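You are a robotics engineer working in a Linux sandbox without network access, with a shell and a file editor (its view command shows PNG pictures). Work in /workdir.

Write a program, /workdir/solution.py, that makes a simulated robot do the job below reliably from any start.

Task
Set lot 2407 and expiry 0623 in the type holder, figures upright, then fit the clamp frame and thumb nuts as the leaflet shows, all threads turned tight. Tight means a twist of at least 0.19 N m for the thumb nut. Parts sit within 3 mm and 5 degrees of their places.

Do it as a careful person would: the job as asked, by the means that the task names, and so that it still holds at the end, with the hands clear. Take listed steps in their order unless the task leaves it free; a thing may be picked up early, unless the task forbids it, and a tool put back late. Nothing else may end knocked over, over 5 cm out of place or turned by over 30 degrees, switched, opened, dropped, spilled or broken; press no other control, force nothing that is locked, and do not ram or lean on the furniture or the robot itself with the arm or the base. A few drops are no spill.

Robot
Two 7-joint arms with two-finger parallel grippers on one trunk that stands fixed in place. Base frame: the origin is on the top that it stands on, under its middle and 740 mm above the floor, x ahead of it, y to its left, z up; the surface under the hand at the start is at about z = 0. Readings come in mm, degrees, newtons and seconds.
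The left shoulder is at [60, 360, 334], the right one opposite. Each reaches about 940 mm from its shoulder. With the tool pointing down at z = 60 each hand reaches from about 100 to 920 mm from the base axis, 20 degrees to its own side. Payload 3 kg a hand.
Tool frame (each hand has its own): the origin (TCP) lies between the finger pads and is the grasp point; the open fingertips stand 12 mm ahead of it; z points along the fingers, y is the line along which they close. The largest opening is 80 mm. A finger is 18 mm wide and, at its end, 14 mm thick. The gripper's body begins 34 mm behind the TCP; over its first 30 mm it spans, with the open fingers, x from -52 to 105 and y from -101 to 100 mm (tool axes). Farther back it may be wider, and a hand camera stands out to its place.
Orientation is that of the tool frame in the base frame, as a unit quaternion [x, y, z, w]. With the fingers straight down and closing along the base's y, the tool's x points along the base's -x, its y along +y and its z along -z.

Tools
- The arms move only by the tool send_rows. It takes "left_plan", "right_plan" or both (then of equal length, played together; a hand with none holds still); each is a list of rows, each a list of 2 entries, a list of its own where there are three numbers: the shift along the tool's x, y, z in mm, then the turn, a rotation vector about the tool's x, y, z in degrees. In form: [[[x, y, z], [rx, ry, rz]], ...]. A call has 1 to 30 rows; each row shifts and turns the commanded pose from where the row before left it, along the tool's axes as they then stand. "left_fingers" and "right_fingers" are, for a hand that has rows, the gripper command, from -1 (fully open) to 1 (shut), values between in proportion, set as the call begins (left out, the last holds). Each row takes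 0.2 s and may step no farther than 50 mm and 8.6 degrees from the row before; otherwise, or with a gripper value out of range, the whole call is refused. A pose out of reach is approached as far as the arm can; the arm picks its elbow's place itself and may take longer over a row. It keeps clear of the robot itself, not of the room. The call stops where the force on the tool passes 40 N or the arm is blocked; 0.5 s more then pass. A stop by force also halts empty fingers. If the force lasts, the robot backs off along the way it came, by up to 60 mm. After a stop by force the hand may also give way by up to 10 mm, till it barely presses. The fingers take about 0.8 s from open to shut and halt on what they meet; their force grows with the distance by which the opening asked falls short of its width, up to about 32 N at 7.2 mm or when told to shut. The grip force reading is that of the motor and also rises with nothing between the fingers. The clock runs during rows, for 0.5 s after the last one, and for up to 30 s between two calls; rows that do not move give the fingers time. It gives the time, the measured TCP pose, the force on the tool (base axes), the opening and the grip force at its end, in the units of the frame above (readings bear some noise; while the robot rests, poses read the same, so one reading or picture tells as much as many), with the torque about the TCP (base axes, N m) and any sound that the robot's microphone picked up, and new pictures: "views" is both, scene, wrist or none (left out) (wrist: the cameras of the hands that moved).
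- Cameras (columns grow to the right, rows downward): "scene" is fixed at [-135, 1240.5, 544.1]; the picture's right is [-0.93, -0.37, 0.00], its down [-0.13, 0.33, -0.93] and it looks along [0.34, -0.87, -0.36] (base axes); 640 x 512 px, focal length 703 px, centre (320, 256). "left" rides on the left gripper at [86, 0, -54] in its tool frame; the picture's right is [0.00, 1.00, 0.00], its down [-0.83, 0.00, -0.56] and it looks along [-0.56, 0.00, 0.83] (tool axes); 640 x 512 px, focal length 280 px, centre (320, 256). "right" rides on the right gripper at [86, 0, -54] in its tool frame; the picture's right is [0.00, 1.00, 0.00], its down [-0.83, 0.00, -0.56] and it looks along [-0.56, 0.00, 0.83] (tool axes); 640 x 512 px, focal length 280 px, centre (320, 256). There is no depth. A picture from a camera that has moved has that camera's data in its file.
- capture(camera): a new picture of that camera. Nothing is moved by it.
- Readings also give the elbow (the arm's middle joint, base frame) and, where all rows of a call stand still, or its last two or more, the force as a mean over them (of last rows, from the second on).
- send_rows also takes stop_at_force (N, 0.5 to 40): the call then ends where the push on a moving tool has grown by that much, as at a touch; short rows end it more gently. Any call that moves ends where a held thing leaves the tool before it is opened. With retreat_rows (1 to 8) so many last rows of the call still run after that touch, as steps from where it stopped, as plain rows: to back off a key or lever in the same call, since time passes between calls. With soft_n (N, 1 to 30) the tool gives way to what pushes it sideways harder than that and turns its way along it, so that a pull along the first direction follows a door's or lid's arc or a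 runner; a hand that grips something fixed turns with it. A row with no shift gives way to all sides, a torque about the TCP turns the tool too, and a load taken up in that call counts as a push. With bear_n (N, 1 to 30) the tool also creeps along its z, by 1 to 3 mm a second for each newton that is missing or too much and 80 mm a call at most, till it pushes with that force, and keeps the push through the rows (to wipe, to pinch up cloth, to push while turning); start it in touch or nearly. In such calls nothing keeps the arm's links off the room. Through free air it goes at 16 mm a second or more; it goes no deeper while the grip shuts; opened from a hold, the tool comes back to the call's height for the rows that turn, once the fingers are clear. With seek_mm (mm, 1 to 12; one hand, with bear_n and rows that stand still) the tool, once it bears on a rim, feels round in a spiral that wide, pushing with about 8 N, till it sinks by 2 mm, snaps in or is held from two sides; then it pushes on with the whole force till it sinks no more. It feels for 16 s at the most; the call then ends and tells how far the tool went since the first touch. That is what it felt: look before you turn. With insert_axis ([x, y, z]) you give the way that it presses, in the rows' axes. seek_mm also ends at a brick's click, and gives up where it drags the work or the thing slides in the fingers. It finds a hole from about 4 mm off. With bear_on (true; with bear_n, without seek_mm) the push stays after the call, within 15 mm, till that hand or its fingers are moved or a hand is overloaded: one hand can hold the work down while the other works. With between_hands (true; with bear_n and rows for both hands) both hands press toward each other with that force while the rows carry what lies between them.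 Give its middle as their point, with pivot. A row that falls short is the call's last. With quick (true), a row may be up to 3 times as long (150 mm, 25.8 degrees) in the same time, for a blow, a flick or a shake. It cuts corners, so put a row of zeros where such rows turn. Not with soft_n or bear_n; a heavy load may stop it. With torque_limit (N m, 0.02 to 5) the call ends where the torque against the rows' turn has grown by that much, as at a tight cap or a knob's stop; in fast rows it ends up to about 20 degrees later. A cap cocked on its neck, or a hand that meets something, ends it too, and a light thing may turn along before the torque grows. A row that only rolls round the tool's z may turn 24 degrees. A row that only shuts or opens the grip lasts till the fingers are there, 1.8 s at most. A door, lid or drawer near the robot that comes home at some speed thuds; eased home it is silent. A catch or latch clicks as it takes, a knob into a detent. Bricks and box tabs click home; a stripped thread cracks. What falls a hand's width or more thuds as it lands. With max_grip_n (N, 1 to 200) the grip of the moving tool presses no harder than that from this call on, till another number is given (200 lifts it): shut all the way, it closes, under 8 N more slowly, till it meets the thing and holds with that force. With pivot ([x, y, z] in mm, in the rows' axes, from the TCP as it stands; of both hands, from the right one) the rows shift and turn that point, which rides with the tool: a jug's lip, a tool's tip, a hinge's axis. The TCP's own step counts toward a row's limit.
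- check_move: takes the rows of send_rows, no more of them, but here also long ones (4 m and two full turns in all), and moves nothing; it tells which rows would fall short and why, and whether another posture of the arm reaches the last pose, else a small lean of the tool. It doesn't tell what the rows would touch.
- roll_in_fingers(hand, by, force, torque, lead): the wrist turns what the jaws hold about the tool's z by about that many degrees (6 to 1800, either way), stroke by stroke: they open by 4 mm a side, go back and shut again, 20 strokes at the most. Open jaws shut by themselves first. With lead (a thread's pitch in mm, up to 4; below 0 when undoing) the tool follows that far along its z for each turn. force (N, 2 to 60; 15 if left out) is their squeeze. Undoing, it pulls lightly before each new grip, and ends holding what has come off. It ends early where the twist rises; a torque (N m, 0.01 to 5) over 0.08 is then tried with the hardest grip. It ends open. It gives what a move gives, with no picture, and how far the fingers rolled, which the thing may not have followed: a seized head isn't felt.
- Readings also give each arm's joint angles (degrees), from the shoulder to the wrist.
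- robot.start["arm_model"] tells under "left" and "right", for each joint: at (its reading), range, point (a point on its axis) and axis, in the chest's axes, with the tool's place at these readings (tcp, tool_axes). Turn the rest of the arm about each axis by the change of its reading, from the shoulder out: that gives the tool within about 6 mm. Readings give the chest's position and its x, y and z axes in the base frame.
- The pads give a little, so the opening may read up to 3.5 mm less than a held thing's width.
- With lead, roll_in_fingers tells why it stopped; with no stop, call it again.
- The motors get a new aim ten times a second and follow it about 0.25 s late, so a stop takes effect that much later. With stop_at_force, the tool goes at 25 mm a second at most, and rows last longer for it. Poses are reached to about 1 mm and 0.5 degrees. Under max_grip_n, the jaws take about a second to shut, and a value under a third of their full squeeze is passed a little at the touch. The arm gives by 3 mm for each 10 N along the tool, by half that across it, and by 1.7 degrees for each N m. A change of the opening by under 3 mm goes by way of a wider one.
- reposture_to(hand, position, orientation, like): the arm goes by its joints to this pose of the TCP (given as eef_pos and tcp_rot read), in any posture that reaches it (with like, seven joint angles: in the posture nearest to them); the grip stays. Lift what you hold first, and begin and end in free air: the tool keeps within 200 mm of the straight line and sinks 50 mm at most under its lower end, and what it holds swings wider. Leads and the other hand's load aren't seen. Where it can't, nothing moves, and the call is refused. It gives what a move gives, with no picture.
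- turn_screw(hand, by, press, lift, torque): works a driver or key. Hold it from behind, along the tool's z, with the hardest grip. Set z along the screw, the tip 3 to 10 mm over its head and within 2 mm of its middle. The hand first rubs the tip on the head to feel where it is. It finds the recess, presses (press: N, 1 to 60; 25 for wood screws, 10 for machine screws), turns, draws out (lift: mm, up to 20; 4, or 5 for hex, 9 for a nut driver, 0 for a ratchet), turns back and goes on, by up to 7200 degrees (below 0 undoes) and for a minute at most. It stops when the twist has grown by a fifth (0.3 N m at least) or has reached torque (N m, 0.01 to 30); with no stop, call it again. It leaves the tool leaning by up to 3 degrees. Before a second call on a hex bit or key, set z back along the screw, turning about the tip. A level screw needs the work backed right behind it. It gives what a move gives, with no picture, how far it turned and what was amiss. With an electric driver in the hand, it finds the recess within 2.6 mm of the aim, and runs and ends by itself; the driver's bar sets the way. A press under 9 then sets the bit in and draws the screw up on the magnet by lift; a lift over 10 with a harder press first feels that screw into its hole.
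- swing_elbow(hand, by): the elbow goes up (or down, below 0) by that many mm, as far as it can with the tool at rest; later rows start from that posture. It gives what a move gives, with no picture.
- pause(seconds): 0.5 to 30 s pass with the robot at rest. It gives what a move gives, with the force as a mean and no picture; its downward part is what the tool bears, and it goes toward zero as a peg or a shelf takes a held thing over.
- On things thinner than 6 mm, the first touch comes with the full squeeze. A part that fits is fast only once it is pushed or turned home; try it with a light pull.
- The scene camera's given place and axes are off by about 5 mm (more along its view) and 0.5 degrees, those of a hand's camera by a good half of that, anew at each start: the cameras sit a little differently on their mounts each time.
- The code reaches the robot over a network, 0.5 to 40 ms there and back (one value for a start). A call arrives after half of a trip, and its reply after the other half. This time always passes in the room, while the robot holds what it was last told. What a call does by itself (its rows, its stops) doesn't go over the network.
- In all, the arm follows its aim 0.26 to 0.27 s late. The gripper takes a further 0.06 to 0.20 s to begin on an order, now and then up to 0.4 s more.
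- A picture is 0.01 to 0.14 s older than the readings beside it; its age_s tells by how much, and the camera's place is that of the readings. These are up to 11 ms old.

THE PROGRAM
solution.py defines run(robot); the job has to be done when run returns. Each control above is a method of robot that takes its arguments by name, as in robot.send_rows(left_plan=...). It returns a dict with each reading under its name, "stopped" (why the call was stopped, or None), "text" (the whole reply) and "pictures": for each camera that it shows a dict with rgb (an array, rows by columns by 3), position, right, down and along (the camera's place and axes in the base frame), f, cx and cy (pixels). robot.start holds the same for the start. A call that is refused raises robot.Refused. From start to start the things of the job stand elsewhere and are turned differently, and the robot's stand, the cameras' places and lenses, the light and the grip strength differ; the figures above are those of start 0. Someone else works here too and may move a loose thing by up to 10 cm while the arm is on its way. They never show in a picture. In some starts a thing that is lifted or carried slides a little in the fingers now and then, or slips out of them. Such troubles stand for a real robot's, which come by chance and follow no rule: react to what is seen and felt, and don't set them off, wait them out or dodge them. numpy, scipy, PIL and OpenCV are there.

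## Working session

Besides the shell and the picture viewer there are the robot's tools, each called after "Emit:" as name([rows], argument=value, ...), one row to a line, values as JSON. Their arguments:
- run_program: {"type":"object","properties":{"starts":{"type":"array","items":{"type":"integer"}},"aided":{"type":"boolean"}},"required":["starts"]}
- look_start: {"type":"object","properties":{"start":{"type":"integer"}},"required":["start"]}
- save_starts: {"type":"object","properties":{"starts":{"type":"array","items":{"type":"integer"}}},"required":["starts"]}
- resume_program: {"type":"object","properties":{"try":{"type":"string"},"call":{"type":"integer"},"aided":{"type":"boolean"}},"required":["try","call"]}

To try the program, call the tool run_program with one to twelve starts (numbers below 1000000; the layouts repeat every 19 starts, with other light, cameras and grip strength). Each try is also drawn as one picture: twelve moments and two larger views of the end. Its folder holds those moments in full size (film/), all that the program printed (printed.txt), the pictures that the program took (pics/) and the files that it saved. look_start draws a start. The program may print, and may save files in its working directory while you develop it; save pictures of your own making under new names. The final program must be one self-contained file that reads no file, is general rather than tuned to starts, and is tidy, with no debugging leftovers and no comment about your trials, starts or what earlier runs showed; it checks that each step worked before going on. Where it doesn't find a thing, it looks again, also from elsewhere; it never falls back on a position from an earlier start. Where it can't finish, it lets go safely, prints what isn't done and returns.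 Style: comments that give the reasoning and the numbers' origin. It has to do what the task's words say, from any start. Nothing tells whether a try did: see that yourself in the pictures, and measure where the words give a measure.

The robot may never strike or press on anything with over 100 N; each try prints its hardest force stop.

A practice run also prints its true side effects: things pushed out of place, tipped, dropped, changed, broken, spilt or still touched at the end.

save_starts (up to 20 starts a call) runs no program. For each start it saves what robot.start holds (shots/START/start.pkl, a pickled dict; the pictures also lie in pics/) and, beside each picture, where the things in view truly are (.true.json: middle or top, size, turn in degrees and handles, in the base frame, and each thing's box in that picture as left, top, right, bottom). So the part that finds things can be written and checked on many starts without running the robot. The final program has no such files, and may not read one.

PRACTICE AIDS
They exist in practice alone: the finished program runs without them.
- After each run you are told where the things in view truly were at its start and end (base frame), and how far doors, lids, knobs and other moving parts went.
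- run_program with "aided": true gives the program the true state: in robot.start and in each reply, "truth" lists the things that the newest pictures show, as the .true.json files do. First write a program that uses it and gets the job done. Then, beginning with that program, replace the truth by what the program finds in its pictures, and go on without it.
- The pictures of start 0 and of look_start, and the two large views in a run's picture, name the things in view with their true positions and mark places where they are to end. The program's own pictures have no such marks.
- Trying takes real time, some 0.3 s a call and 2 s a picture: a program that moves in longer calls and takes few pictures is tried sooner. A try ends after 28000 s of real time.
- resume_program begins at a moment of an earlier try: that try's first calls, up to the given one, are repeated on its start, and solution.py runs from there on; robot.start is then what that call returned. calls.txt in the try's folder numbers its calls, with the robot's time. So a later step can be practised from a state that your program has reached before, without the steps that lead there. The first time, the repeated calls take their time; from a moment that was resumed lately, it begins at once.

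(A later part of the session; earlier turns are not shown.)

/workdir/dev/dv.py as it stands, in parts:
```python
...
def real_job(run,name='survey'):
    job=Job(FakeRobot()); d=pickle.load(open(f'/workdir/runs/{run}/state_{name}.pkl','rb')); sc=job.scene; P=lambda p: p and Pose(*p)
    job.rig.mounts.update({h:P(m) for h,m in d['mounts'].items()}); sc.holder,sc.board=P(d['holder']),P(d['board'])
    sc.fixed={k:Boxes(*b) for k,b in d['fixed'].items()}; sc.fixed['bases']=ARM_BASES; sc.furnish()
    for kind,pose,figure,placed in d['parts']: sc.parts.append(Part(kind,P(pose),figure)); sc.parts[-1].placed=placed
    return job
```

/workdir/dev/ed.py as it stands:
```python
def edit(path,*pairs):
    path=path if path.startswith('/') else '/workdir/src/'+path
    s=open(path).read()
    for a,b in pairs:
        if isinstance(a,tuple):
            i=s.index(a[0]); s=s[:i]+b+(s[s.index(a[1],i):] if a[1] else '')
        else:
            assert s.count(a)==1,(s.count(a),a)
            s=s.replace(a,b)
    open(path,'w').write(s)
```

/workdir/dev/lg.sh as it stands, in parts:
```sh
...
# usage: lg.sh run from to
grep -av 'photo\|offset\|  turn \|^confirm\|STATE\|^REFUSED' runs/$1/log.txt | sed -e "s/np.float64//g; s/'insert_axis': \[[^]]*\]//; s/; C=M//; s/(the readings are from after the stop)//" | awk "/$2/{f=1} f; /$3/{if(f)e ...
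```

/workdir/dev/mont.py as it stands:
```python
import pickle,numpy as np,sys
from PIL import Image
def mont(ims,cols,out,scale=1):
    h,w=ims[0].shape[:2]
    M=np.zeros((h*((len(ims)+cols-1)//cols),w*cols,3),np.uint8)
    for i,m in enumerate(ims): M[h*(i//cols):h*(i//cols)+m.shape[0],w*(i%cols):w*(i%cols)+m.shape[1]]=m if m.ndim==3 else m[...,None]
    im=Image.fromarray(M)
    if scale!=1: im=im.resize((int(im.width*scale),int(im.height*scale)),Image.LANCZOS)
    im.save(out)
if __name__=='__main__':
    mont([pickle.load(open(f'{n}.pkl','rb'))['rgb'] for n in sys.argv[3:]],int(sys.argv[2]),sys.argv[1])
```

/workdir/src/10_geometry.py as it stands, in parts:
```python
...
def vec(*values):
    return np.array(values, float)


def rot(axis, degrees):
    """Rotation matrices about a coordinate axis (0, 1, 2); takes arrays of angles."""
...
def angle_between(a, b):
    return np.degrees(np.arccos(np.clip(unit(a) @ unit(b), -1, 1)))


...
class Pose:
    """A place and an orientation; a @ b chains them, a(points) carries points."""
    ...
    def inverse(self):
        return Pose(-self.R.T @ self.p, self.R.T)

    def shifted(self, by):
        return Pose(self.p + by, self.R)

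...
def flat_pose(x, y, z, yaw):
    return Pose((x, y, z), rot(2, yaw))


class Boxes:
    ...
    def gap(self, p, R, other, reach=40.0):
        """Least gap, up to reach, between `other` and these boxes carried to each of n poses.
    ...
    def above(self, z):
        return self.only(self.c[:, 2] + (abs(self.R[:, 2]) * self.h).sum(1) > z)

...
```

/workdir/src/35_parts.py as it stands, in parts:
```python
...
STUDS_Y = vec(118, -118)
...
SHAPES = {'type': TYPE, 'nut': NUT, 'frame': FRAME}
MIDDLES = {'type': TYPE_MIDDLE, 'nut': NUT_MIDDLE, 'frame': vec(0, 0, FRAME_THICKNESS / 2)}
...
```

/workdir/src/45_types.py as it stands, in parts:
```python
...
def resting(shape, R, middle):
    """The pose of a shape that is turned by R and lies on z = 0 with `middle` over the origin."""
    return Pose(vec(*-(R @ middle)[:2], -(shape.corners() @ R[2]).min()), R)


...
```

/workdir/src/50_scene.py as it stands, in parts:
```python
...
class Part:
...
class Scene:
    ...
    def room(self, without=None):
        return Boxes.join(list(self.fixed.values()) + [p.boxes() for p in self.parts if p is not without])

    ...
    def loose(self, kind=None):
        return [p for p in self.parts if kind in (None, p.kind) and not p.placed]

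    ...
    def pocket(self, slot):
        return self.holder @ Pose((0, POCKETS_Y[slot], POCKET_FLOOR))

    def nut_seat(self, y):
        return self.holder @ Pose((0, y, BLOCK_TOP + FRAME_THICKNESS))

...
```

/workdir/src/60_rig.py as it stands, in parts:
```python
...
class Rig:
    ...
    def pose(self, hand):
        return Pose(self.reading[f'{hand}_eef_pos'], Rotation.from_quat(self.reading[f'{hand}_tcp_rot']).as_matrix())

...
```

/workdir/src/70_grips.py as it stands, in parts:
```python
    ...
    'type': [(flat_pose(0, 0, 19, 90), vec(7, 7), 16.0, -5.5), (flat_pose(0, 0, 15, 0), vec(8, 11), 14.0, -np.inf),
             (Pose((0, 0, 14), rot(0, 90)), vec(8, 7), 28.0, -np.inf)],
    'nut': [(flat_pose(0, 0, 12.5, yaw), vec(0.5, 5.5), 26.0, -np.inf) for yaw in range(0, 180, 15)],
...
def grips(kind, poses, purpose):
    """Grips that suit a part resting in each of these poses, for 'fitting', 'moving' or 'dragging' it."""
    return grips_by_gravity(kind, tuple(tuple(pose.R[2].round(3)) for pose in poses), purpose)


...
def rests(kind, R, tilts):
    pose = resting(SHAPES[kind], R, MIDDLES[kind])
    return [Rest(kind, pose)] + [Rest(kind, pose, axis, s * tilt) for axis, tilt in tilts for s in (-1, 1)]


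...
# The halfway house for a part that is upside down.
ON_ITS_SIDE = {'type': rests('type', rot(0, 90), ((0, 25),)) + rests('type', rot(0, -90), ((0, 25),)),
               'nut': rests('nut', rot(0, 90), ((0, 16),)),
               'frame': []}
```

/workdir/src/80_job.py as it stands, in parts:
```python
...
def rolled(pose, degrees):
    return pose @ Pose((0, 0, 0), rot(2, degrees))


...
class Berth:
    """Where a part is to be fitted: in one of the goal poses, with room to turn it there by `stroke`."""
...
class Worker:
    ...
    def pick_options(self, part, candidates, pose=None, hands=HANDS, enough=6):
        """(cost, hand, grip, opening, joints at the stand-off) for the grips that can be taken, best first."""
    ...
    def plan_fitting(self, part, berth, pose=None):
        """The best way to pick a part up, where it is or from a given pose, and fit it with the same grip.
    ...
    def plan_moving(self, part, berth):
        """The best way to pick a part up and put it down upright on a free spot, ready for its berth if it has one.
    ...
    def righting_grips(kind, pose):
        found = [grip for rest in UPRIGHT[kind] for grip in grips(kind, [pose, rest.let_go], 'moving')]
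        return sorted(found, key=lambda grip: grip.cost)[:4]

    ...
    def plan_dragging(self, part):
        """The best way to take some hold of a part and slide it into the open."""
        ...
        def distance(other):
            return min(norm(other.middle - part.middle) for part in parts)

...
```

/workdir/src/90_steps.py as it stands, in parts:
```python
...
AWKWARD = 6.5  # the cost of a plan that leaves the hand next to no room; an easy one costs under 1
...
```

Emit:
run_program(starts=[64,65,66,70,71,73,75], aided=true)

```text
start 64: the program ran to its end; ended at 878 s after 371 calls; force stops 0; side effects: none; picture: runs/031_start64/film.png
truly, at the start (base frame, mm): figure two type middle [363.0, 167.0, 14.0], turned -132.0 degrees; figure zero type middle [457.0, 54.0, 14.0], turned 124.0 degrees; figure seven type middle [395.0, -17.0, 14.0], turned 52.0 degrees; figure zero type middle [538.0, 301.0, 14.0], turned -170.0 degrees; figure six type middle [392.0, 59.0, 14.0], turned -50.0 degrees; figure two type middle [448.0, 307.0, 14.0], turned 176.0 degrees; blue clamp frame middle [299.0, -244.0, 18.0], turned -82.0 degrees; thumb nut middle [380.0, -64.0, 9.0], turned 147.0 degrees; thumb nut middle [409.0, -268.0, 9.0], turned 79.0 degrees; figure one type middle [390.0, 341.0, 22.0], turned -90.0 degrees; figure eight type middle [340.0, 245.0, 22.0], turned -90.0 degrees; type board middle [365.0, 325.0, 7.0], turned -90.0 degrees; figure five type middle [340.0, 341.0, 22.0], turned -90.0 degrees; code leaflet middle [605.0, 48.0, 133.0], turned -91.0 degrees; type brush middle [635.0, 570.0, 17.0], turned -100.0 degrees; frame rest middle [299.0, -244.0, 7.0], turned -82.0 degrees
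truly, at the end (base frame, mm): figure two type middle [260.0, 122.0, 34.0], turned -90.0 degrees; figure four type middle [260.0, 103.0, 34.0], turned -90.0 degrees; figure zero type middle [260.0, 84.0, 34.0], turned 90.0 degrees; figure seven type middle [260.0, 66.0, 34.0], turned -90.0 degrees; figure zero type middle [260.0, 35.0, 34.0], turned 90.0 degrees; figure six type middle [260.0, 16.0, 34.0], turned -90.0 degrees; figure two type middle [260.0, -3.0, 34.0], turned -91.0 degrees; figure three type middle [260.0, -23.0, 34.0], turned -90.0 degrees; blue clamp frame middle [260.0, 49.0, 36.0], turned -90.0 degrees; thumb nut middle [260.0, 168.0, 49.0], turned -156.0 degrees; thumb nut middle [260.0, -68.0, 49.0], turned -103.0 degrees
undone []

start 65: the program ran to its end; ended at 909 s after 385 calls; force stops 0; side effects: none; picture: runs/031_start65/film.png
truly, at the start (base frame, mm): figure two type middle [505.0, 336.0, 14.0], turned -27.0 degrees; figure four type middle [464.0, 330.0, 14.0], turned 65.0 degrees; figure zero type middle [221.0, 265.0, 14.0], turned 90.0 degrees; figure seven type middle [328.0, 120.0, 14.0], turned 92.0 degrees; figure zero type middle [161.0, 252.0, 14.0], turned -87.0 degrees; figure six type middle [266.0, 234.0, 14.0], turned -59.0 degrees; figure two type middle [419.0, 125.0, 14.0], turned 48.0 degrees; figure three type middle [404.0, 178.0, 14.0], turned 96.0 degrees; blue clamp frame middle [373.0, -205.0, 18.0], turned -97.0 degrees; thumb nut middle [337.0, 66.0, 9.0], turned -32.0 degrees; code leaflet middle [576.0, 71.0, 133.0], turned -88.0 degrees; figure one type middle [390.0, 341.0, 22.0], turned -90.0 degrees; type brush middle [635.0, 570.0, 17.0], turned -100.0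 degrees; figure five type middle [340.0, 341.0, 22.0], turned -90.0 degrees; type board middle [365.0, 325.0, 7.0], turned -90.0 degrees; figure eight type middle [340.0, 245.0, 22.0], turned -90.0 degrees
truly, at the end (base frame, mm): figure two type middle [260.0, -3.0, 34.0], turned -90.0 degrees; figure four type middle [260.0, 104.0, 34.0], turned -90.0 degrees; figure zero type middle [260.0, 84.0, 34.0], turned -90.0 degrees; figure seven type middle [260.0, 66.0, 34.0], turned -90.0 degrees; figure zero type middle [260.0, 35.0, 34.0], turned 90.0 degrees; figure six type middle [260.0, 15.0, 34.0], turned -90.0 degrees; figure two type middle [260.0, 123.0, 34.0], turned -90.0 degrees; figure three type middle [260.0, -23.0, 34.0], turned -90.0 degrees; blue clamp frame middle [260.0, 49.0, 36.0], turned -90.0 degrees; thumb nut middle [260.0, 168.0, 49.0], turned 126.0 degrees; thumb nut middle [260.0, -68.0, 49.0], turned 23.0 degrees
undone []

start 66: the program ran to its end; ended at 851 s after 356 calls; force stops 0; side effects: none; picture: runs/031_start66/film.png
truly, at the start (base frame, mm): figure two type middle [362.0, -70.0, 14.0], turned 17.0 degrees; figure four type middle [182.0, 129.0, 14.0], turned -86.0 degrees; figure zero type middle [207.0, 311.0, 14.0], turned -164.0 degrees; figure seven type middle [362.0, 44.0, 14.0], turned -50.0 degrees; figure zero type middle [398.0, 388.0, 14.0], turned 178.0 degrees; figure six type middle [380.0, 97.0, 14.0], turned 8.0 degrees; figure two type middle [447.0, 111.0, 14.0], turned -123.0 degrees; figure three type middle [543.0, 126.0, 14.0], turned -136.0 degrees; blue clamp frame middle [385.0, -239.0, 18.0], turned -78.0 degrees; thumb nut middle [423.0, 60.0, 9.0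], turned -140.0 degrees; thumb nut middle [242.0, -288.0, 9.0], turned -50.0 degrees; code leaflet middle [587.0, -161.0, 133.0], turned -92.0 degrees; type brush middle [635.0, 470.0, 17.0], turned -100.0 degrees; figure one type middle [390.0, 241.0, 22.0], turned -90.0 degrees; figure five type middle [340.0, 241.0, 22.0], turned -90.0 degrees; type board middle [365.0, 225.0, 7.0], turned -90.0 degrees
truly, at the end (base frame, mm): figure two type middle [260.0, 22.0, 34.0], turned -90.0 degrees; figure four type middle [260.0, 3.0, 34.0], turned -90.0 degrees; figure zero type middle [260.0, -65.0, 34.0], turned -90.0 degrees; figure seven type middle [260.0, -35.0, 34.0], turned -90.0 degrees; figure zero type middle [260.0, -16.0, 34.0], turned 90.0 degrees; figure six type middle [260.0, -85.0, 34.0], turned -90.0 degrees; figure two type middle [260.0, -104.0, 34.0], turned -90.0 degrees; figure three type middle [260.0, -123.0, 34.0], turned -90.0 degrees; blue clamp frame middle [260.0, -51.0, 36.0], turned -90.0 degrees; thumb nut middle [260.0, 68.0, 49.0], turned 64.0 degrees; thumb nut middle [260.0, -168.0, 49.0], turned 64.0 degrees
undone []

start 70: the program ran to its end; ended at 1124 s after 509 calls; force stops 1, the hardest at 40 N; side effects: none; picture: runs/031_start70/film.png
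truly, at the start (base frame, mm): figure two type middle [383.0, 156.0, 14.0], turned -108.0 degrees; figure four type middle [350.0, 15.0, 14.0], turned 97.0 degrees; figure zero type middle [457.0, 281.0, 14.0], turned -34.0 degrees; figure seven type middle [187.0, 323.0, 14.0], turned -140.0 degrees; figure zero type middle [168.0, 191.0, 10.0], turned 41.0 degrees; figure six type middle [217.0, 269.0, 7.0], turned 64.0 degrees; figure two type middle [323.0, -112.0, 14.0], turned 98.0 degrees; figure three type middle [323.0, 119.0, 14.0], turned -52.0 degrees; blue clamp frame middle [327.0, -293.0, 18.0], turned -95.0 degrees; thumb nut middle [301.0, 10.0, 9.0], turned -79.0 degrees; thumb nut middle [69.0, -110.0, 9.0], turned -179.0 degrees; code leaflet middle [545.0, 0.0, 133.0], turned -94.0 degrees; frame rest middle [327.0, -293.0, 7.0], turned -95.0 degrees; figure one type middle [340.0, 291.0, 22.0], turned -90.0 degrees; type board middle [315.0, 275.0, 7.0], turned -90.0 degrees; figure five type middle [290.0, 291.0, 22.0], turned -90.0 degrees
truly, at the end (base frame, mm): figure two type middle [210.0, 73.0, 34.0], turned -90.0 degrees; figure four type middle [210.0, 53.0, 34.0], turned -90.0 degrees; figure zero type middle [210.0, 34.0, 34.0], turned -90.0 degrees; figure seven type middle [210.0, 15.0, 34.0], turned -90.0 degrees; figure zero type middle [210.0, -16.0, 34.0], turned 90.0 degrees; figure six type middle [210.0, -35.0, 34.0], turned -90.0 degrees; figure two type middle [210.0, -54.0, 34.0], turned -90.0 degrees; figure three type middle [210.0, -73.0, 34.0], turned -90.0 degrees; blue clamp frame middle [210.0, 1.0, 36.0], turned -90.0 degrees; thumb nut middle [210.0, 118.0, 49.0], turned 131.0 degrees; thumb nut middle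 [210.0, -118.0, 49.0], turned -118.0 degrees
figure 7 in pocket 4: the right arm does not get there
figure 7 in pocket 4: the left arm does not get there
undone []

start 71: the program ran to its end; ended at 866 s after 342 calls; force stops 0; side effects: none; picture: runs/031_start71/film.png
truly, at the start (base frame, mm): figure two type middle [410.0, -111.0, 14.0], turned 15.0 degrees; figure four type middle [348.0, 27.0, 14.0], turned -87.0 degrees; figure zero type middle [470.0, 310.0, 14.0], turned 119.0 degrees; figure seven type middle [550.0, 205.0, 14.0], turned -67.0 degrees; figure zero type middle [266.0, 229.0, 14.0], turned 30.0 degrees; figure six type middle [396.0, -24.0, 14.0], turned 179.0 degrees; figure two type middle [173.0, 64.0, 14.0], turned -9.0 degrees; figure three type middle [453.0, 45.0, 14.0], turned 164.0 degrees; blue clamp frame middle [423.0, -296.0, 18.0], turned -90.0 degrees; thumb nut middle [257.0, -300.0, 9.0], turned 106.0 degrees; thumb nut middle [347.0, -245.0, 9.0], turned 163.0 degrees; code leaflet middle [590.0, -93.0, 133.0], turned -93.0 degrees; type brush middle [635.0, 470.0, 17.0], turned -100.0 degrees; figure one type middle [390.0, 241.0, 22.0], turned -90.0 degrees; frame rest middle [423.0, -296.0, 7.0], turned -90.0 degrees; type board middle [365.0, 225.0, 7.0], turned -90.0 degrees
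truly, at the end (base frame, mm): figure two type middle [358.0, -39.0, 14.0], turned 101.0 degrees; figure four type middle [260.0, 3.0, 34.0], turned -90.0 degrees; figure zero type middle [260.0, -66.0, 34.0], turned 90.0 degrees; figure seven type middle [260.0, -34.0, 34.0], turned -91.0 degrees; figure zero type middle [260.0, -16.0, 34.0], turned 90.0 degrees; figure six type middle [260.0, -85.0, 34.0], turned -90.0 degrees; figure two type middle [260.0, 22.0, 34.0], turned -90.0 degrees; figure three type middle [453.0, 45.0, 14.0], turned 164.0 degrees; blue clamp frame middle [423.0, -296.0, 18.0], turned -90.0 degrees; thumb nut middle [257.0, -300.0, 9.0], turned 106.0 degrees; thumb nut middle [347.0, -245.0, 9.0], turned 163.0 degrees
figure 2 in pocket 1: stopped (left hand): the held thing left the tool; the commanded pose is now the measured one
figure 4 in pocket 2: the type is not where it was
figure 6 in pocket 6: stopped (left hand): the held thing left the tool; the commanded pose is now the measured one
figure 6 in pocket 6: stopped (left hand): the held thing left the tool; the commanded pose is now the measured one
figure 2 in pocket 7: there is no way to take hold of the type
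figure 2 in pocket 7: there is no way to take hold of the type
figure 2 in pocket 7: there is no way to take hold of the type
figure 2 in pocket 7: there is no way to take hold of the type
figure 2 in pocket 7: there is no way to take hold of the type
figure 2 in pocket 7: there is no way to take hold of the type
figure 2 in pocket 7: there is no way to take hold of the type
figure 2 in pocket 7: there is no way to take hold of the type
figure 2 in pocket 7: there is no way to take hold of the type
figure 2 in pocket 7: there is no way to take hold of the type
figure 2 in pocket 7: there is no way to take hold of the type
figure 2 in pocket 7: there is no way to take hold of the type
figure 2 in pocket 7: there is no way to take hold of the type
figure 2 in pocket 7: there is no way to take hold of the type
figure 2 in pocket 7: there is no way to take hold of the type
figure 2 in pocket 7: there is no way to take hold of the type
figure 2 in pocket 7: there is no way to take hold of the type
figure 2 in pocket 7: there is no way to take hold of the type
figure 2 in pocket 7: there is no way to take hold of the type
undone ['figure 2 in pocket 7', 'figure 3 in pocket 8', 'proofreading the code', 'the clamp frame', 'the thumb nut at the LOT end', 'the thumb nut at the EXP end']

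start 73: the program ran to its end; ended at 904 s after 373 calls; force stops 0; side effects: none; picture: runs/031_start73/film.png
truly, at the start (base frame, mm): figure two type middle [231.0, 269.0, 14.0], turned 70.0 degrees; figure four type middle [450.0, 183.0, 14.0], turned 174.0 degrees; figure zero type middle [366.0, 29.0, 14.0], turned 71.0 degrees; figure seven type middle [324.0, -9.0, 14.0], turned 62.0 degrees; figure zero type middle [174.0, 85.0, 14.0], turned -94.0 degrees; figure six type middle [461.0, 75.0, 14.0], turned -64.0 degrees; figure two type middle [342.0, -150.0, 14.0], turned 2.0 degrees; figure three type middle [388.0, 94.0, 14.0], turned -153.0 degrees; blue clamp frame middle [312.0, -322.0, 18.0], turned -67.0 degrees; thumb nut middle [364.0, -98.0, 9.0], turned 178.0 degrees; thumb nut middle [471.0, -256.0, 9.0], turned 86.0 degrees; code leaflet middle [605.0, -33.0, 133.0], turned -87.0 degrees; frame rest middle [312.0, -322.0, 7.0], turned -67.0 degrees; figure one type middle [390.0, 241.0, 22.0], turned -90.0 degrees; figure eight type middle [340.0, 145.0, 22.0], turned -90.0 degrees; type board middle [365.0, 225.0, 7.0], turned -90.0 degrees
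truly, at the end (base frame, mm): figure two type middle [260.0, -104.0, 34.0], turned -90.0 degrees; figure four type middle [260.0, 3.0, 34.0], turned -90.0 degrees; figure zero type middle [260.0, -16.0, 34.0], turned 90.0 degrees; figure seven type middle [260.0, -35.0, 34.0], turned -90.0 degrees; figure zero type middle [260.0, -66.0, 34.0], turned -90.0 degrees; figure six type middle [260.0, -84.0, 34.0], turned -90.0 degrees; figure two type middle [260.0, 23.0, 34.0], turned -90.0 degrees; figure three type middle [260.0, -122.0, 34.0], turned -90.0 degrees; blue clamp frame middle [260.0, -50.0, 36.0], turned -90.0 degrees; thumb nut middle [260.0, 68.0, 49.0], turned -35.0 degrees; thumb nut middle [260.0, -168.0, 49.0], turned -65.0 degrees
undone []

start 75: the program ran to its end; ended at 1012 s after 443 calls; force stops 0; side effects: none; picture: runs/031_start75/film.png
truly, at the start (base frame, mm): figure two type middle [336.0, -93.0, 14.0], turned -142.0 degrees; figure four type middle [339.0, 18.0, 14.0], turned -23.0 degrees; figure zero type middle [424.0, -78.0, 14.0], turned 6.0 degrees; figure seven type middle [420.0, 25.0, 14.0], turned -15.0 degrees; figure zero type middle [380.0, -57.0, 14.0], turned -96.0 degrees; figure six type middle [469.0, 145.0, 14.0], turned 58.0 degrees; figure two type middle [458.0, -126.0, 14.0], turned 61.0 degrees; figure three type middle [330.0, 341.0, 14.0], turned -69.0 degrees; blue clamp frame middle [453.0, -322.0, 18.0], turned -74.0 degrees; thumb nut middle [328.0, -278.0, 9.0], turned -40.0 degrees; thumb nut middle [300.0, -169.0, 9.0], turned -10.0 degrees; code leaflet middle [620.0, -116.0, 133.0], turned -90.0 degrees; frame rest middle [453.0, -322.0, 7.0], turned -74.0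 degrees; figure eight type middle [340.0, 95.0, 22.0], turned -90.0 degrees; figure one type middle [390.0, 191.0, 22.0], turned -90.0 degrees; type board middle [365.0, 175.0, 7.0], turned -90.0 degrees
truly, at the end (base frame, mm): figure two type middle [260.0, -28.0, 34.0], turned -90.0 degrees; figure four type middle [260.0, -46.0, 34.0], turned -90.0 degrees; figure zero type middle [260.0, -116.0, 34.0], turned 90.0 degrees; figure seven type middle [260.0, -85.0, 34.0], turned -90.0 degrees; figure zero type middle [260.0, -66.0, 34.0], turned -90.0 degrees; figure six type middle [260.0, -135.0, 34.0], turned -90.0 degrees; figure two type middle [260.0, -154.0, 34.0], turned -90.0 degrees; figure three type middle [260.0, -173.0, 34.0], turned -90.0 degrees; blue clamp frame middle [261.0, -101.0, 36.0], turned -90.0 degrees; thumb nut middle [260.0, 18.0, 49.0], turned 50.0 degrees; thumb nut middle [260.0, -218.0, 49.0], turned -147.0 degrees
figure 7 in pocket 4: the type has slipped
figure 7 in pocket 4: stopped in row 6 (right hand): the held thing left the tool; the commanded pose is now the measured one
figure 2 in pocket 7: stopped in row 7 (left hand): the held thing left the tool; the commanded pose is now the measured one
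undone []
```

```bash
cd /workdir && grep -av 'photo\|offset\|  turn \|^confirm\|^REFUSED' runs/031_start71/log.txt | sed -e "s/np.float64//g; s/'insert_axis': \[[^]]*\]//; s/; C=M//; s/'orientation': \[[^]]*\]//; s/'like': \[[^]]*\]//" | awk '/figure 6 in pocket 6/{f=1} f' | cut -c1-330 | head -40; sed -n 3,16p <(grep -a -A16 PARTS runs/031_start71/log.txt)
```

```text
== figure 6 in pocket 6
fit plans 0.3 left [396. -24.  13.] lean 0
gripped 15.4 40.0 [ 0.35 -0.09 -0.  ]
#148 t324.6 reposture_to {'hand': 'left', 'position': [289.96425421897936, -84.87743230707288, 97.50051036676865], , } p [337.5 -58.3  94.3] F [-0.5  0.7  0. ] T [ 0.03 -0.01  0.  ] gap 0.2 | stopped (left hand): the held thing left the tool
TROUBLE stopped (left hand): the held thing left the tool; the commanded pose is now the measured one
#148 STATE before3 t324.6
LOOSE frame None [ 423. -296.   18.] [0. 0. 1.]; type 3 [454.  45.  13.] [0. 0. 1.]; nut None [ 346. -245.   12.] [0. 0. 1.]; nut None [ 258. -297.   12.] [0. 0. 1.]; type None [305. -45.  10.] [-1.  -0.  -0.2]; type None [339. -82.   7.] [-1.  -0.2  0. ];
== figure 6 in pocket 6
move plan type None [304.81 -44.96  10.45] [-0.98 -0.01 -0.21] ((1.1), 'left', 14.0, array([355.,   0.,   0.]), [3, 3], 102)
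gripped 13.7 40.5 [0.38 0.01 0.14]
#161 t357.1 reposture_to {'hand': 'left', 'position': [356.6599197646878, -0.9344532678432103, 85.9999093672406], , } p [354.8  -3.   85.6] F [-0.4 -0.3  0.4] T [ 0.01 -0.01  0.  ] gap 0.1 | stopped (left hand): the held thing left the tool
TROUBLE stopped (left hand): the held thing left the tool; the commanded pose is now the measured one
#161 STATE before4 t357.1
LOOSE frame None [ 423. -296.   18.] [0. 0. 1.]; type 3 [454.  45.  13.] [0. 0. 1.]; nut None [ 346. -245.   12.] [0. 0. 1.]; nut None [ 258. -297.   12.] [0. 0. 1.]; type None [339. -82.   7.] [-1.  -0.2  0. ]; type None [379.  -5.  13.] [ 0. -0. -1.];
== figure 6 in pocket 6
move plan type None [338.7  -82.22   6.9 ] [-0.98 -0.22  0.  ] ((1.5), 'left', 28.0, array([355., -90.,   0.]), [0, 0], 90)
gripped 26.7 39.7 [ 0.32 -0.63  0.3 ]
in hand [0.9 0.9 0.9] [-1.03  0.05  0.7 ] [-0. -0. -0.] 26.7
#178 t396.5 send_rows {'stop_at_force': 3} p [356.6 -91.2  13.7] F [0.  0.8 0.4] T [0.   0.04 0.  ] gap 26.7 | stopped in row 9 (left hand): the force on the tool changed by as much as was asked; the commanded pose now lies on the row's line, as far along as the tool got
== figure 6 in pocket 6
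move plan type None [378.79  -4.81  13.  ] [ 0. -0. -1.] None
move plan type None [356.09 -91.14   6.9 ] [0.97 0.24 0.  ] ((4.3), 'left', 16.0, array([355., -90.,   0.]), [30, 50], 10)
gripped 15.1 40.5 [0.63 0.83 0.79]
in hand [0.81 0.8  0.92] [-1.01  0.    1.18] [ 0.    4.18 -0.  ] 15.1
#193 t430.3 send_rows {'stop_at_force': 3} p [357.  -92.9  29.4] F [0.1 0.7 1.1] T [ 0.01  0.   -0.02] gap 15.1 | stopped in row 10 (left hand): the force on the tool changed by as much as was asked; the commanded pose now lies on the row's line, as far along as the tool got
== figure 6 in pocket 6
== figure 6 in pocket 6
fit plans 0.3 left [356. -92.  13.] lean 0
gripped 15.2 39.7 [ 0.03 -0.04  0.3 ]
in hand [0.9 0.9 0.9] [ 1.13 -0.06 -1.33] [-0.  0.  0.] 15.2
line missed [ 1.08 -0.66 -3.2 ] ] right_elbow: [-81.9, -406.4, 625.2] left joints allow a turn about the tool's z of: [230.0, -180.0] chest position: [0.1, -0.0, 334.0] chest axes: [[1.0, 0.0, 0.0], [0.0, 1.0, 0.0], [0.0, 0.0, 1.0]]
sits type 6 0.9 [0.08 0.04 0.68] [-0.02  0.18 -0.03] 0.7
== figure 2 in pocket 7
move plan type None [379.09  -4.05  13.  ] [ 0. -0. -1.] None
drag plan type None [379.09  -4.05  13.  ] ((0.7), 'left', 14.0, array([-20.  , -34.64,   0.  ]), 0)
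gripped 13.5 40.3 [ 0.4   0.09 -0.2 ]
== figure 2 in pocket 7
move plan type None [358.21 -38.83  13.  ] [ 0. -0. -1.] None
drag plan type None [358.21 -38.83  13.  ] None
TROUBLE there is no way to take hold of the type
  type 5 [339.81 241.47  21.  ] [0. 0. 1.] 
  type 1 [389.88 240.84  21.  ] [0. 0. 1.] 
  frame None [ 422.73 -295.94   18.  ] [0. 0. 1.] 
  type 6 [396.19 -23.62  13.  ] [0. 0. 1.] 
  type 2 [ 409.52 -111.22   13.  ] [0. 0. 1.] 
  type 0 [266.2  229.58  13.  ] [0. 0. 1.] 
  type 2 [172.41  64.36  13.  ] [0. 0. 1.] 
  type 4 [347.82  27.24  13.  ] [0. 0. 1.] 
  type 7 [550.34 205.    13.  ] [0. 0. 1.] 
  type 3 [453.4   45.49  13.  ] [0. 0. 1.] 
  type 0 [471.02 309.96  13.  ] [0. 0. 1.] 
  nut None [ 346.86 -245.23   12.  ] [0. 0. 1.] 
  nut None [ 257.28 -300.4    12.  ] [0. 0. 1.]
#36 STATE survey t63.7
```

View /workdir/runs/031_start71/film.png

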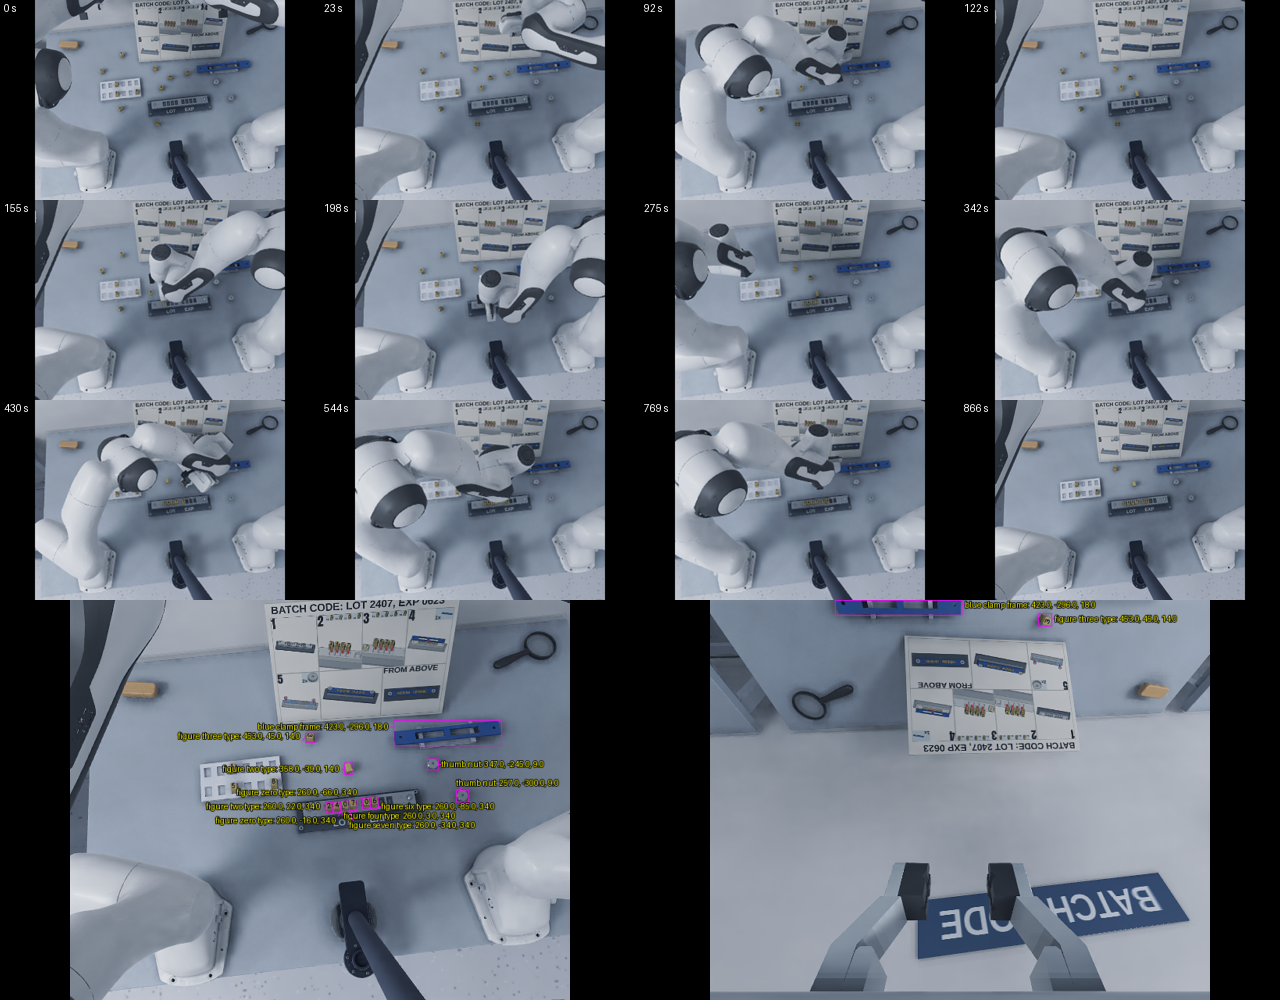

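```bash
cd /workdir && cat > /tmp/d1.py <<'EOF'
import sys; sys.path.insert(0,'/workdir/dev')
from dv import *
import time
job=real_job('031_start71','before6'); sc=job.scene
part=[p for p in sc.loose('type') if p.figure is None][0]
print(part.pose.p, part.pose.R)
for rest in ON_ITS_SIDE['type']:
    G=grips('type',[part.pose,rest.let_go],'moving')
    print('rest',rest.pose.R[2].round(2),rest.let_go.R[2].round(2),rest.let_go.p,len(G),len(job.righting_grips('type',rest.pose)),[(g.width,round(g.cost,1),round(angle_between((part.pose@g.tool).R[:,2],-Z)),round(angle_between((rest.let_go@g.tool).R[:,2],-Z))) for g in G[:6]], len(job.pick_options(part,G)))
EOF
python /tmp/d1.py
```

```text
[358.54 -38.79  26.  ] [[ 0.98  0.2   0.  ]
 [ 0.2  -0.98 -0.  ]
 [ 0.    0.   -1.  ]]
rest [0. 1. 0.] [0. 1. 0.] [ 0.  13.   6.9] 0 4 [] 0
rest [0. 1. 0.] [0.   0.91 0.42] [ 0.   15.66  5.71] 0 4 [] 0
rest [0. 1. 0.] [ 0.    0.91 -0.42] [ 0.    7.65 17.24] 0 4 [] 0
rest [ 0. -1.  0.] [ 0. -1.  0.] [  0.  -13.    6.9] 0 4 [] 0
rest [ 0. -1.  0.] [ 0.   -0.91 -0.42] [ 0.   -7.65 17.24] 0 4 [] 0
rest [ 0. -1.  0.] [ 0.   -0.91  0.42] [  0.   -15.66   5.71] 0 4 [] 0
```

```bash
cd /workdir && cat /tmp/sim.py; cat dev/layouts.py | head -30
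```

```text
import sys; sys.path.insert(0,'/workdir/dev')
from dv import *
import time
seed=int(sys.argv[1]); jitter=float(sys.argv[2]); rng=np.random.default_rng(seed)
for run in sys.argv[3:]:
    job=real_job(run); sc=job.scene
    t0=time.time(); print(run,end=': ')
    for k,part in enumerate(sc.loose()):
        keep=part.pose
        while jitter and part.kind!='frame':
            part.pose=flat_pose(*(keep.p[:2]+rng.uniform(40,100)*rot(2,rng.uniform(0,360))[:2,0]),keep.p[2] if not keep.R[2,2]>.97 else 0,rng.uniform(0,360))@Pose((0,0,0),keep.R)
            if SHAPES[part.kind].gap(part.pose.p[None],part.pose.R[None],sc.room(part).above(1))[0]>8 and min(norm(part.middle[:2]-b) for b in ((60,360),(60,-360),(-27,0)))>117 and part.middle[0]>60: break
        pk=sc.pocket(int(rng.choice([i for i,c in enumerate(CODE) if part.figure in (None,c)]))); seat=sc.holder.shifted(32*Z); st=sc.holder@Pose((0,rng.choice(STUDS_Y),40))
        goals,stroke={'type':([pk],0),'frame':([seat,seat@HALF_TURN],0),'nut':([rolled(st,a) for a in range(0,360,30)],120)}[part.kind]
        berth=Berth(job.rig,part.kind,goals,stroke)
        if stroke and berth.least_cost>AWKWARD: berth=Berth(job.rig,part.kind,goals,48)
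        out=f'{part.kind[0]}{part.figure or ""}{part.middle[:2].round().astype(int)}'; n=0; t1=time.time()
        for n in range(5):
            plan=job.plan_fitting(part,berth)
            if plan: out+=f' F{plan[0]:.1f}l{angle_between(plan[2].tool.R[:,2],-Z):.0f}'; break
            plan=job.plan_moving(part,berth)
            if plan: out+=f' M{plan[0]:.1f}w{plan[2].width:.0f}'; part.pose=plan[5]@plan[6].pose; continue
            plan=job.plan_dragging(part)
            if plan: out+=f' D{plan[0]:.1f}w{plan[2].width:.0f}'; part.pose=part.pose.shifted(plan[5]); continue
            out+=' NONE'; break
        if n or 'NONE' in out or plan[0]>3 or 'l0' not in out: print(out,f'({time.time()-t1:.0f}s)',end='; ')
        part.pose=keep
    print(f'{time.time()-t0:.0f}s',flush=True)
from dv import *
import json
def things(i):
    T={}
    for f in glob.glob(f'/workdir/shots/{i}/pics/*.true.json'):
        d=json.load(open(f)); d=d if isinstance(d,list) else d.get('things',d)
        for t in d:
            if 'centre' in t: T[(t['name'],tuple(t['centre']))]=t
    return list(T.values())
if __name__=='__main__':
  ims=[]
  for i in range(19):
    im=np.full((290,480,3),235,np.uint8); P=lambda p:(np.stack([240-p[...,1]*.37,270-p[...,0]*.37],-1)).astype(np.int32)
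    def box(c,s,yaw,col,fill=True):
        q=flat_pose(c[0],c[1],0,yaw)(np.array([[1,1,0],[1,-1,0],[-1,-1,0],[-1,1,0]])*vec(*s)/2)
        cv2.fillConvexPoly(im,P(q),col) if fill else cv2.polylines(im,[P(q)],1,col)
    for c,r in (((60,360),73),((60,-360),73),((-27,0),40)): cv2.circle(im,tuple(map(int,P(vec(*c)))),int(r*.37),(120,120,120),-1)
    for t in sorted(things(i),key=lambda t:-t['size'][0]):
        n=t['name']; col=(200,150,0) if 'figure' in n else (0,0,255) if 'clamp' in n else (0,160,0) if 'nut' in n else (170,170,170)
        if t.get('tilt',0)>20: col=(255,0,0)
        if 'brush' in n or 'magn' in n: col=(120,0,120)
        box(t['centre'],t['size'],t['yaw'],col)
        if n=='type board':
            H=flat_pose(*t['centre'][:2],0,t['yaw']+90)@Pose((-105,-275,0)); box(H((-12,0,0)),(80,296,0),H.yaw,(0,0,0),False)
    cv2.putText(im,str(i),(4,18),0,.6,(0,0,0),2); im[:,-1]=0; im[-1]=0; ims.append(im)
  mont(ims,4,'/tmp/v/a.png')
```

```bash
cd /workdir && cat > /tmp/e2.py <<'EOF'
import sys; sys.path.insert(0,'/workdir/dev')
from ed import edit
edit('70_grips.py',
 ("""             (Pose((0, 0, 14), rot(0, 90)), vec(8, 7), 28.0, -np.inf)],""",
  """             (flat_pose(0, 0, 7, 90), vec(7, 5), 22.0, -np.inf), (Pose((0, 0, 14), rot(0, 90)), vec(8, 7), 28.0, -np.inf)],"""),
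 ("""ON_ITS_SIDE = {'type': rests('type', rot(0, 90), ((0, 25),)) + rests('type', rot(0, -90), ((0, 25),)),""",
  """ON_ITS_SIDE = {'type': [rest for axis, angle, tilt in ((0, 90, 25), (0, -90, 25), (1, 102, 15), (1, -102, 15))
                        for rest in rests('type', rot(axis, angle), ((axis, tilt),))],"""))
EOF
python /tmp/e2.py; python /tmp/d1.py; cat > dev/sim.py <<'EOF'
"""offline plan sequences for parts dropped in any rest: sim.py seed count run[:state]..."""
import sys; sys.path.insert(0,'/workdir/dev')
from dv import *
import time
seed=int(sys.argv[1]); count=int(sys.argv[2]); rng=np.random.default_rng(seed)
RESTS=[('type',n,R) for n,R in (('up',np.eye(3)),('wide',rot(0,90)),('narrow',rot(1,102)),('head',rot(0,180)))]+[('nut',n,R) for n,R in (('tilt',rot(0,49)),('rim',rot(0,90)),('inv',rot(0,180)))]
for run in sys.argv[3:]:
    job=real_job(*run.split(':')); sc=job.scene
    for k in range(count):
        kind,name,R=RESTS[k%len(RESTS)]; part=Part(kind,None)
        while True:
            xy=sc.holder.p[:2]+vec(rng.uniform(-70,150),rng.uniform(-220,220))
            part.pose=flat_pose(*xy,0,rng.uniform(0,360))@resting(SHAPES[kind],R,MIDDLES[kind])
            ok=False
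            for z in (0,8):
                P=part.pose.shifted(z*Z)
                if SHAPES[kind].gap(P.p[None]+.5*Z,P.R[None],sc.room().above(1))[0]>0.2 and (z==0 or sc.fixed['holder'].distance(vec(*xy,8)).min()<.1): ok=True; part.pose=P; break
            if ok: break
        sc.parts.append(part)
        pk=sc.pocket(int(rng.integers(4,8))); st=sc.nut_seat(rng.choice(STUDS_Y))
        goals,stroke={'type':([pk],0),'nut':([rolled(st,a) for a in range(0,360,30)],120)}[kind]
        berth=Berth(job.rig,kind,goals,stroke)
        if stroke and berth.least_cost>AWKWARD: berth=Berth(job.rig,kind,goals,48)
        out=f'{run} {kind} {name} {sc.holder.inverse()(part.middle).round().astype(int)}'; t1=time.time()
        for n in range(7):
            plan=job.plan_fitting(part,berth)
            if plan: out+=f' F{plan[0]:.1f}'; break
            plan=job.plan_moving(part,berth)
            if plan: out+=f' M{plan[0]:.1f}w{plan[2].width:.0f}>{angle_between(plan[6].pose.R[:,2],Z):.0f}'; part.pose=plan[5]@plan[6].pose; continue
            plan=job.plan_dragging(part)
            if plan: out+=f' D{plan[0]:.1f}w{plan[2].width:.0f}'; part.pose=part.pose.shifted(plan[5]); continue
            out+=' NONE'; break
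        else: out+=' LOOP'
        print(out,f'({time.time()-t1:.0f}s)',flush=True); sc.parts.remove(part)
EOF
(timeout 560 python dev/sim.py 1 14 031_start64:half 031_start70:half > /tmp/s1.txt &  timeout 560 python dev/sim.py 2 14 031_start75:nut1 026_start63 > /tmp/s2.txt; wait); cat /tmp/s1.txt /tmp/s2.txt
```

```text
[358.54 -38.79  26.  ] [[ 0.98  0.2   0.  ]
 [ 0.2  -0.98 -0.  ]
 [ 0.    0.   -1.  ]]
rest [0. 1. 0.] [0. 1. 0.] [ 0.  13.   6.9] 4 4 [(22.0, np.float64(2.3), 55, 35), (22.0, np.float64(2.9), 40, 50), (22.0, np.float64(3.0), 60, 30), (22.0, np.float64(3.3), 35, 55)] 0
rest [0. 1. 0.] [0.   0.91 0.42] [ 0.   15.66  5.71] 0 4 [] 0
rest [0. 1. 0.] [ 0.    0.91 -0.42] [ 0.    7.65 17.24] 16 4 [(22.0, np.float64(0.9), 30, 35), (22.0, np.float64(0.9), 30, 35), (22.0, np.float64(0.9), 35, 30), (22.0, np.float64(0.9), 35, 30), (22.0, np.float64(1.0), 25, 40), (22.0, np.float64(1.0), 40, 25)] 6
rest [ 0. -1.  0.] [ 0. -1.  0.] [  0.  -13.    6.9] 4 4 [(22.0, np.float64(2.3), 55, 35), (22.0, np.float64(2.9), 40, 50), (22.0, np.float64(3.0), 60, 30), (22.0, np.float64(3.3), 35, 55)] 0
rest [ 0. -1.  0.] [ 0.   -0.91 -0.42] [ 0.   -7.65 17.24] 16 4 [(22.0, np.float64(0.9), 30, 35), (22.0, np.float64(0.9), 30, 35), (22.0, np.float64(0.9), 35, 30), (22.0, np.float64(0.9), 35, 30), (22.0, np.float64(1.0), 25, 40), (22.0, np.float64(1.0), 40, 25)] 4
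rest [ 0. -1.  0.] [ 0.   -0.91  0.42] [  0.   -15.66   5.71] 0 4 [] 0
rest [-0.98  0.   -0.21] [-0.98  0.   -0.21] [-12.72   0.    13.16] 6 4 [(14.0, np.float64(2.1), 35, 43), (14.0, np.float64(2.1), 45, 33), (14.0, np.float64(2.2), 30, 48), (14.0, np.float64(2.2), 50, 28), (14.0, np.float64(2.6), 25, 53), (14.0, np.float64(2.7), 55, 23)] 0
rest [-0.98  0.   -0.21] [-1.    0.    0.05] [-15.59   0.    10.79] 0 4 [] 0
rest [-0.98  0.   -0.21] [-0.89  0.   -0.45] [-8.51  0.   18.84] 14 4 [(14.0, np.float64(1.5), 30, 33), (14.0, np.float64(1.5), 30, 33), (14.0, np.float64(1.5), 35, 28), (14.0, np.float64(1.5), 35, 28), (14.0, np.float64(1.6), 25, 38), (14.0, np.float64(1.7), 40, 23)] 4
rest [ 0.98  0.   -0.21] [ 0.98  0.   -0.21] [12.72  0.   13.16] 6 4 [(14.0, np.float64(2.1), 35, 43), (14.0, np.float64(2.1), 45, 33), (14.0, np.float64(2.2), 30, 48), (14.0, np.float64(2.2), 50, 28), (14.0, np.float64(2.6), 25, 53), (14.0, np.float64(2.7), 55, 23)] 6
rest [ 0.98  0.   -0.21] [ 0.89  0.   -0.45] [ 8.51  0.   18.84] 14 4 [(14.0, np.float64(1.5), 30, 33), (14.0, np.float64(1.5), 30, 33), (14.0, np.float64(1.5), 35, 28), (14.0, np.float64(1.5), 35, 28), (14.0, np.float64(1.6), 25, 38), (14.0, np.float64(1.7), 40, 23)] 6
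rest [ 0.98  0.   -0.21] [1.   0.   0.05] [15.59  0.   10.79] 0 4 [] 0
031_start64:half type up [ 43 198  13] F2.8 (0s)
031_start64:half type wide [96 17  7] M4.5w22>0 F0.9 (1s)
031_start64:half type narrow [ 49 -98  10] D5.7w14 M5.7w14>0 F1.1 (7s)
031_start64:half type head [101  50  13] M4.3w14>102 M4.6w14>0 F1.0 (11s)
031_start64:half nut tilt [ 46 -18  13] NONE (4s)
031_start64:half nut rim [118  41  12] D3.0w26 M3.2w26>0 F1.0 (6s)
031_start64:half nut inv [ -28 -184    6] M9.7w26>90 M3.6w26>0 F1.1 (9s)
031_start64:half type up [-68  64  13] F1.1 (0s)
031_start64:half type wide [ 36 174   7] M1.8w22>90 M4.6w16>0 F0.9 (3s)
031_start64:half type narrow [-65  76  10] M8.9w14>102 M5.1w14>0 F1.1 (3s)
031_start64:half type head [125  71  13] M4.1w14>102 M5.4w14>0 F1.1 (9s)
031_start64:half nut tilt [ 112 -148   13] M1.6w26>0 F0.9 (0s)
031_start64:half nut rim [  82 -141   12] M3.3w26>0 F1.0 (1s)
031_start64:half nut inv [ 69 -53   6] D4.0w26 M7.8w26>90 M3.6w26>0 F1.1 (15s)
031_start70:half type up [108 -70  13] F1.0 (0s)
031_start70:half type wide [ 149 -113    7] M1.9w22>90 M4.4w22>0 F1.1 (5s)
031_start70:half type narrow [-42 -54  18] M9.8w14>0 F2.9 (1s)
031_start70:half type head [30 38 21] D8.5w28 M4.8w14>102 M6.1w14>0 F1.1 (22s)
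031_start70:half nut tilt [144 121  13] M2.3w26>0 F1.0 (2s)
031_start70:half nut rim [  40 -186   12] M5.8w26>0 F3.5 (3s)
031_start70:half nut inv [-41   3  14] D7.6w26 NONE (19s)
031_start70:half type up [142 -43  13] F1.0 (0s)
031_start70:half type wide [-43 103  15] M2.8w22>90 M4.4w22>0 F1.0 (5s)
031_start70:half type narrow [-19 150  18] M6.7w14>102 M5.8w14>0 F1.0 (3s)
031_start70:half type head [68 85 13] M4.9w14>102 M6.1w14>0 F1.1 (11s)
031_start70:half nut tilt [ 17 194  13] M1.9w26>0 F1.0 (1s)
031_start70:half nut rim [ 97 -62  12] M8.0w26>0 F3.5 (1s)
031_start70:half nut inv [ 39 208   6] D5.8w26 M9.2w26>90 M4.1w26>0 F0.9 (10s)
031_start75:nut1 type up [ -29 -196   13] F1.2 (0s)
031_start75:nut1 type wide [ 77 -34   7] M2.1w28>90 M4.3w16>0 F1.0 (6s)
031_start75:nut1 type narrow [ 80 -48  10] M3.4w14>102 M4.4w14>0 F0.9 (2s)
031_start75:nut1 type head [ 43 172  13] M4.5w22>90 M4.6w16>0 F1.0 (15s)
031_start75:nut1 nut tilt [133 -13  13] M2.2w26>0 F0.9 (2s)
031_start75:nut1 nut rim [ 80 154  12] NONE (3s)
031_start75:nut1 nut inv [ 27 173   6] D1.8w26 M5.6w26>90 M3.2w26>0 F0.9 (18s)
031_start75:nut1 type up [  45 -125   13] M5.2w14>0 F1.0 (5s)
031_start75:nut1 type wide [ 84 -19   7] M1.8w22>90 M3.9w16>0 F1.0 (2s)
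031_start75:nut1 type narrow [ 15 208  10] M6.3w14>0 F1.0 (0s)
031_start75:nut1 type head [-66 147  13] M4.6w14>102 M4.7w14>0 F0.9 (14s)
031_start75:nut1 nut tilt [136 110  13] M2.1w26>0 F0.9 (1s)
031_start75:nut1 nut rim [ 42 204  12] M4.5w26>0 F1.0 (0s)
031_start75:nut1 nut inv [134 125   6] M4.2w26>90 M4.1w26>0 F0.9 (6s)
026_start63 type up [-68 144  13] F2.2 (0s)
026_start63 type wide [146 -24   7] M6.0w16>0 F2.1 (1s)
026_start63 type narrow [ -7 180  10] M3.1w14>102 M5.3w14>0 F1.1 (2s)
026_start63 type head [ -56 -139   13] NONE (1s)
026_start63 nut tilt [-58 210  13] M2.6w26>0 F1.1 (2s)
026_start63 nut rim [144  46  12] M4.1w26>0 F1.9 (2s)
026_start63 nut inv [124  26   6] D5.6w26 M5.8w26>90 M3.5w26>0 F1.9 (14s)
026_start63 type up [ 51 -93  13] F11.7 (0s)
026_start63 type wide [-44 206   7] M5.7w22>0 F1.4 (1s)
026_start63 type narrow [68 85 10] M3.7w14>102 M4.9w14>0 F0.9 (1s)
026_start63 type head [-36 -48  21] D14.7w14 M4.7w14>102 M4.9w14>0 F1.1 (10s)
026_start63 nut tilt [-36   8  21] M15.7w26>0 F1.9 (2s)
026_start63 nut rim [ 84 -95  12] M6.2w26>0 F1.1 (3s)
026_start63 nut inv [106  50   6] D7.2w26 NONE (12s)
```

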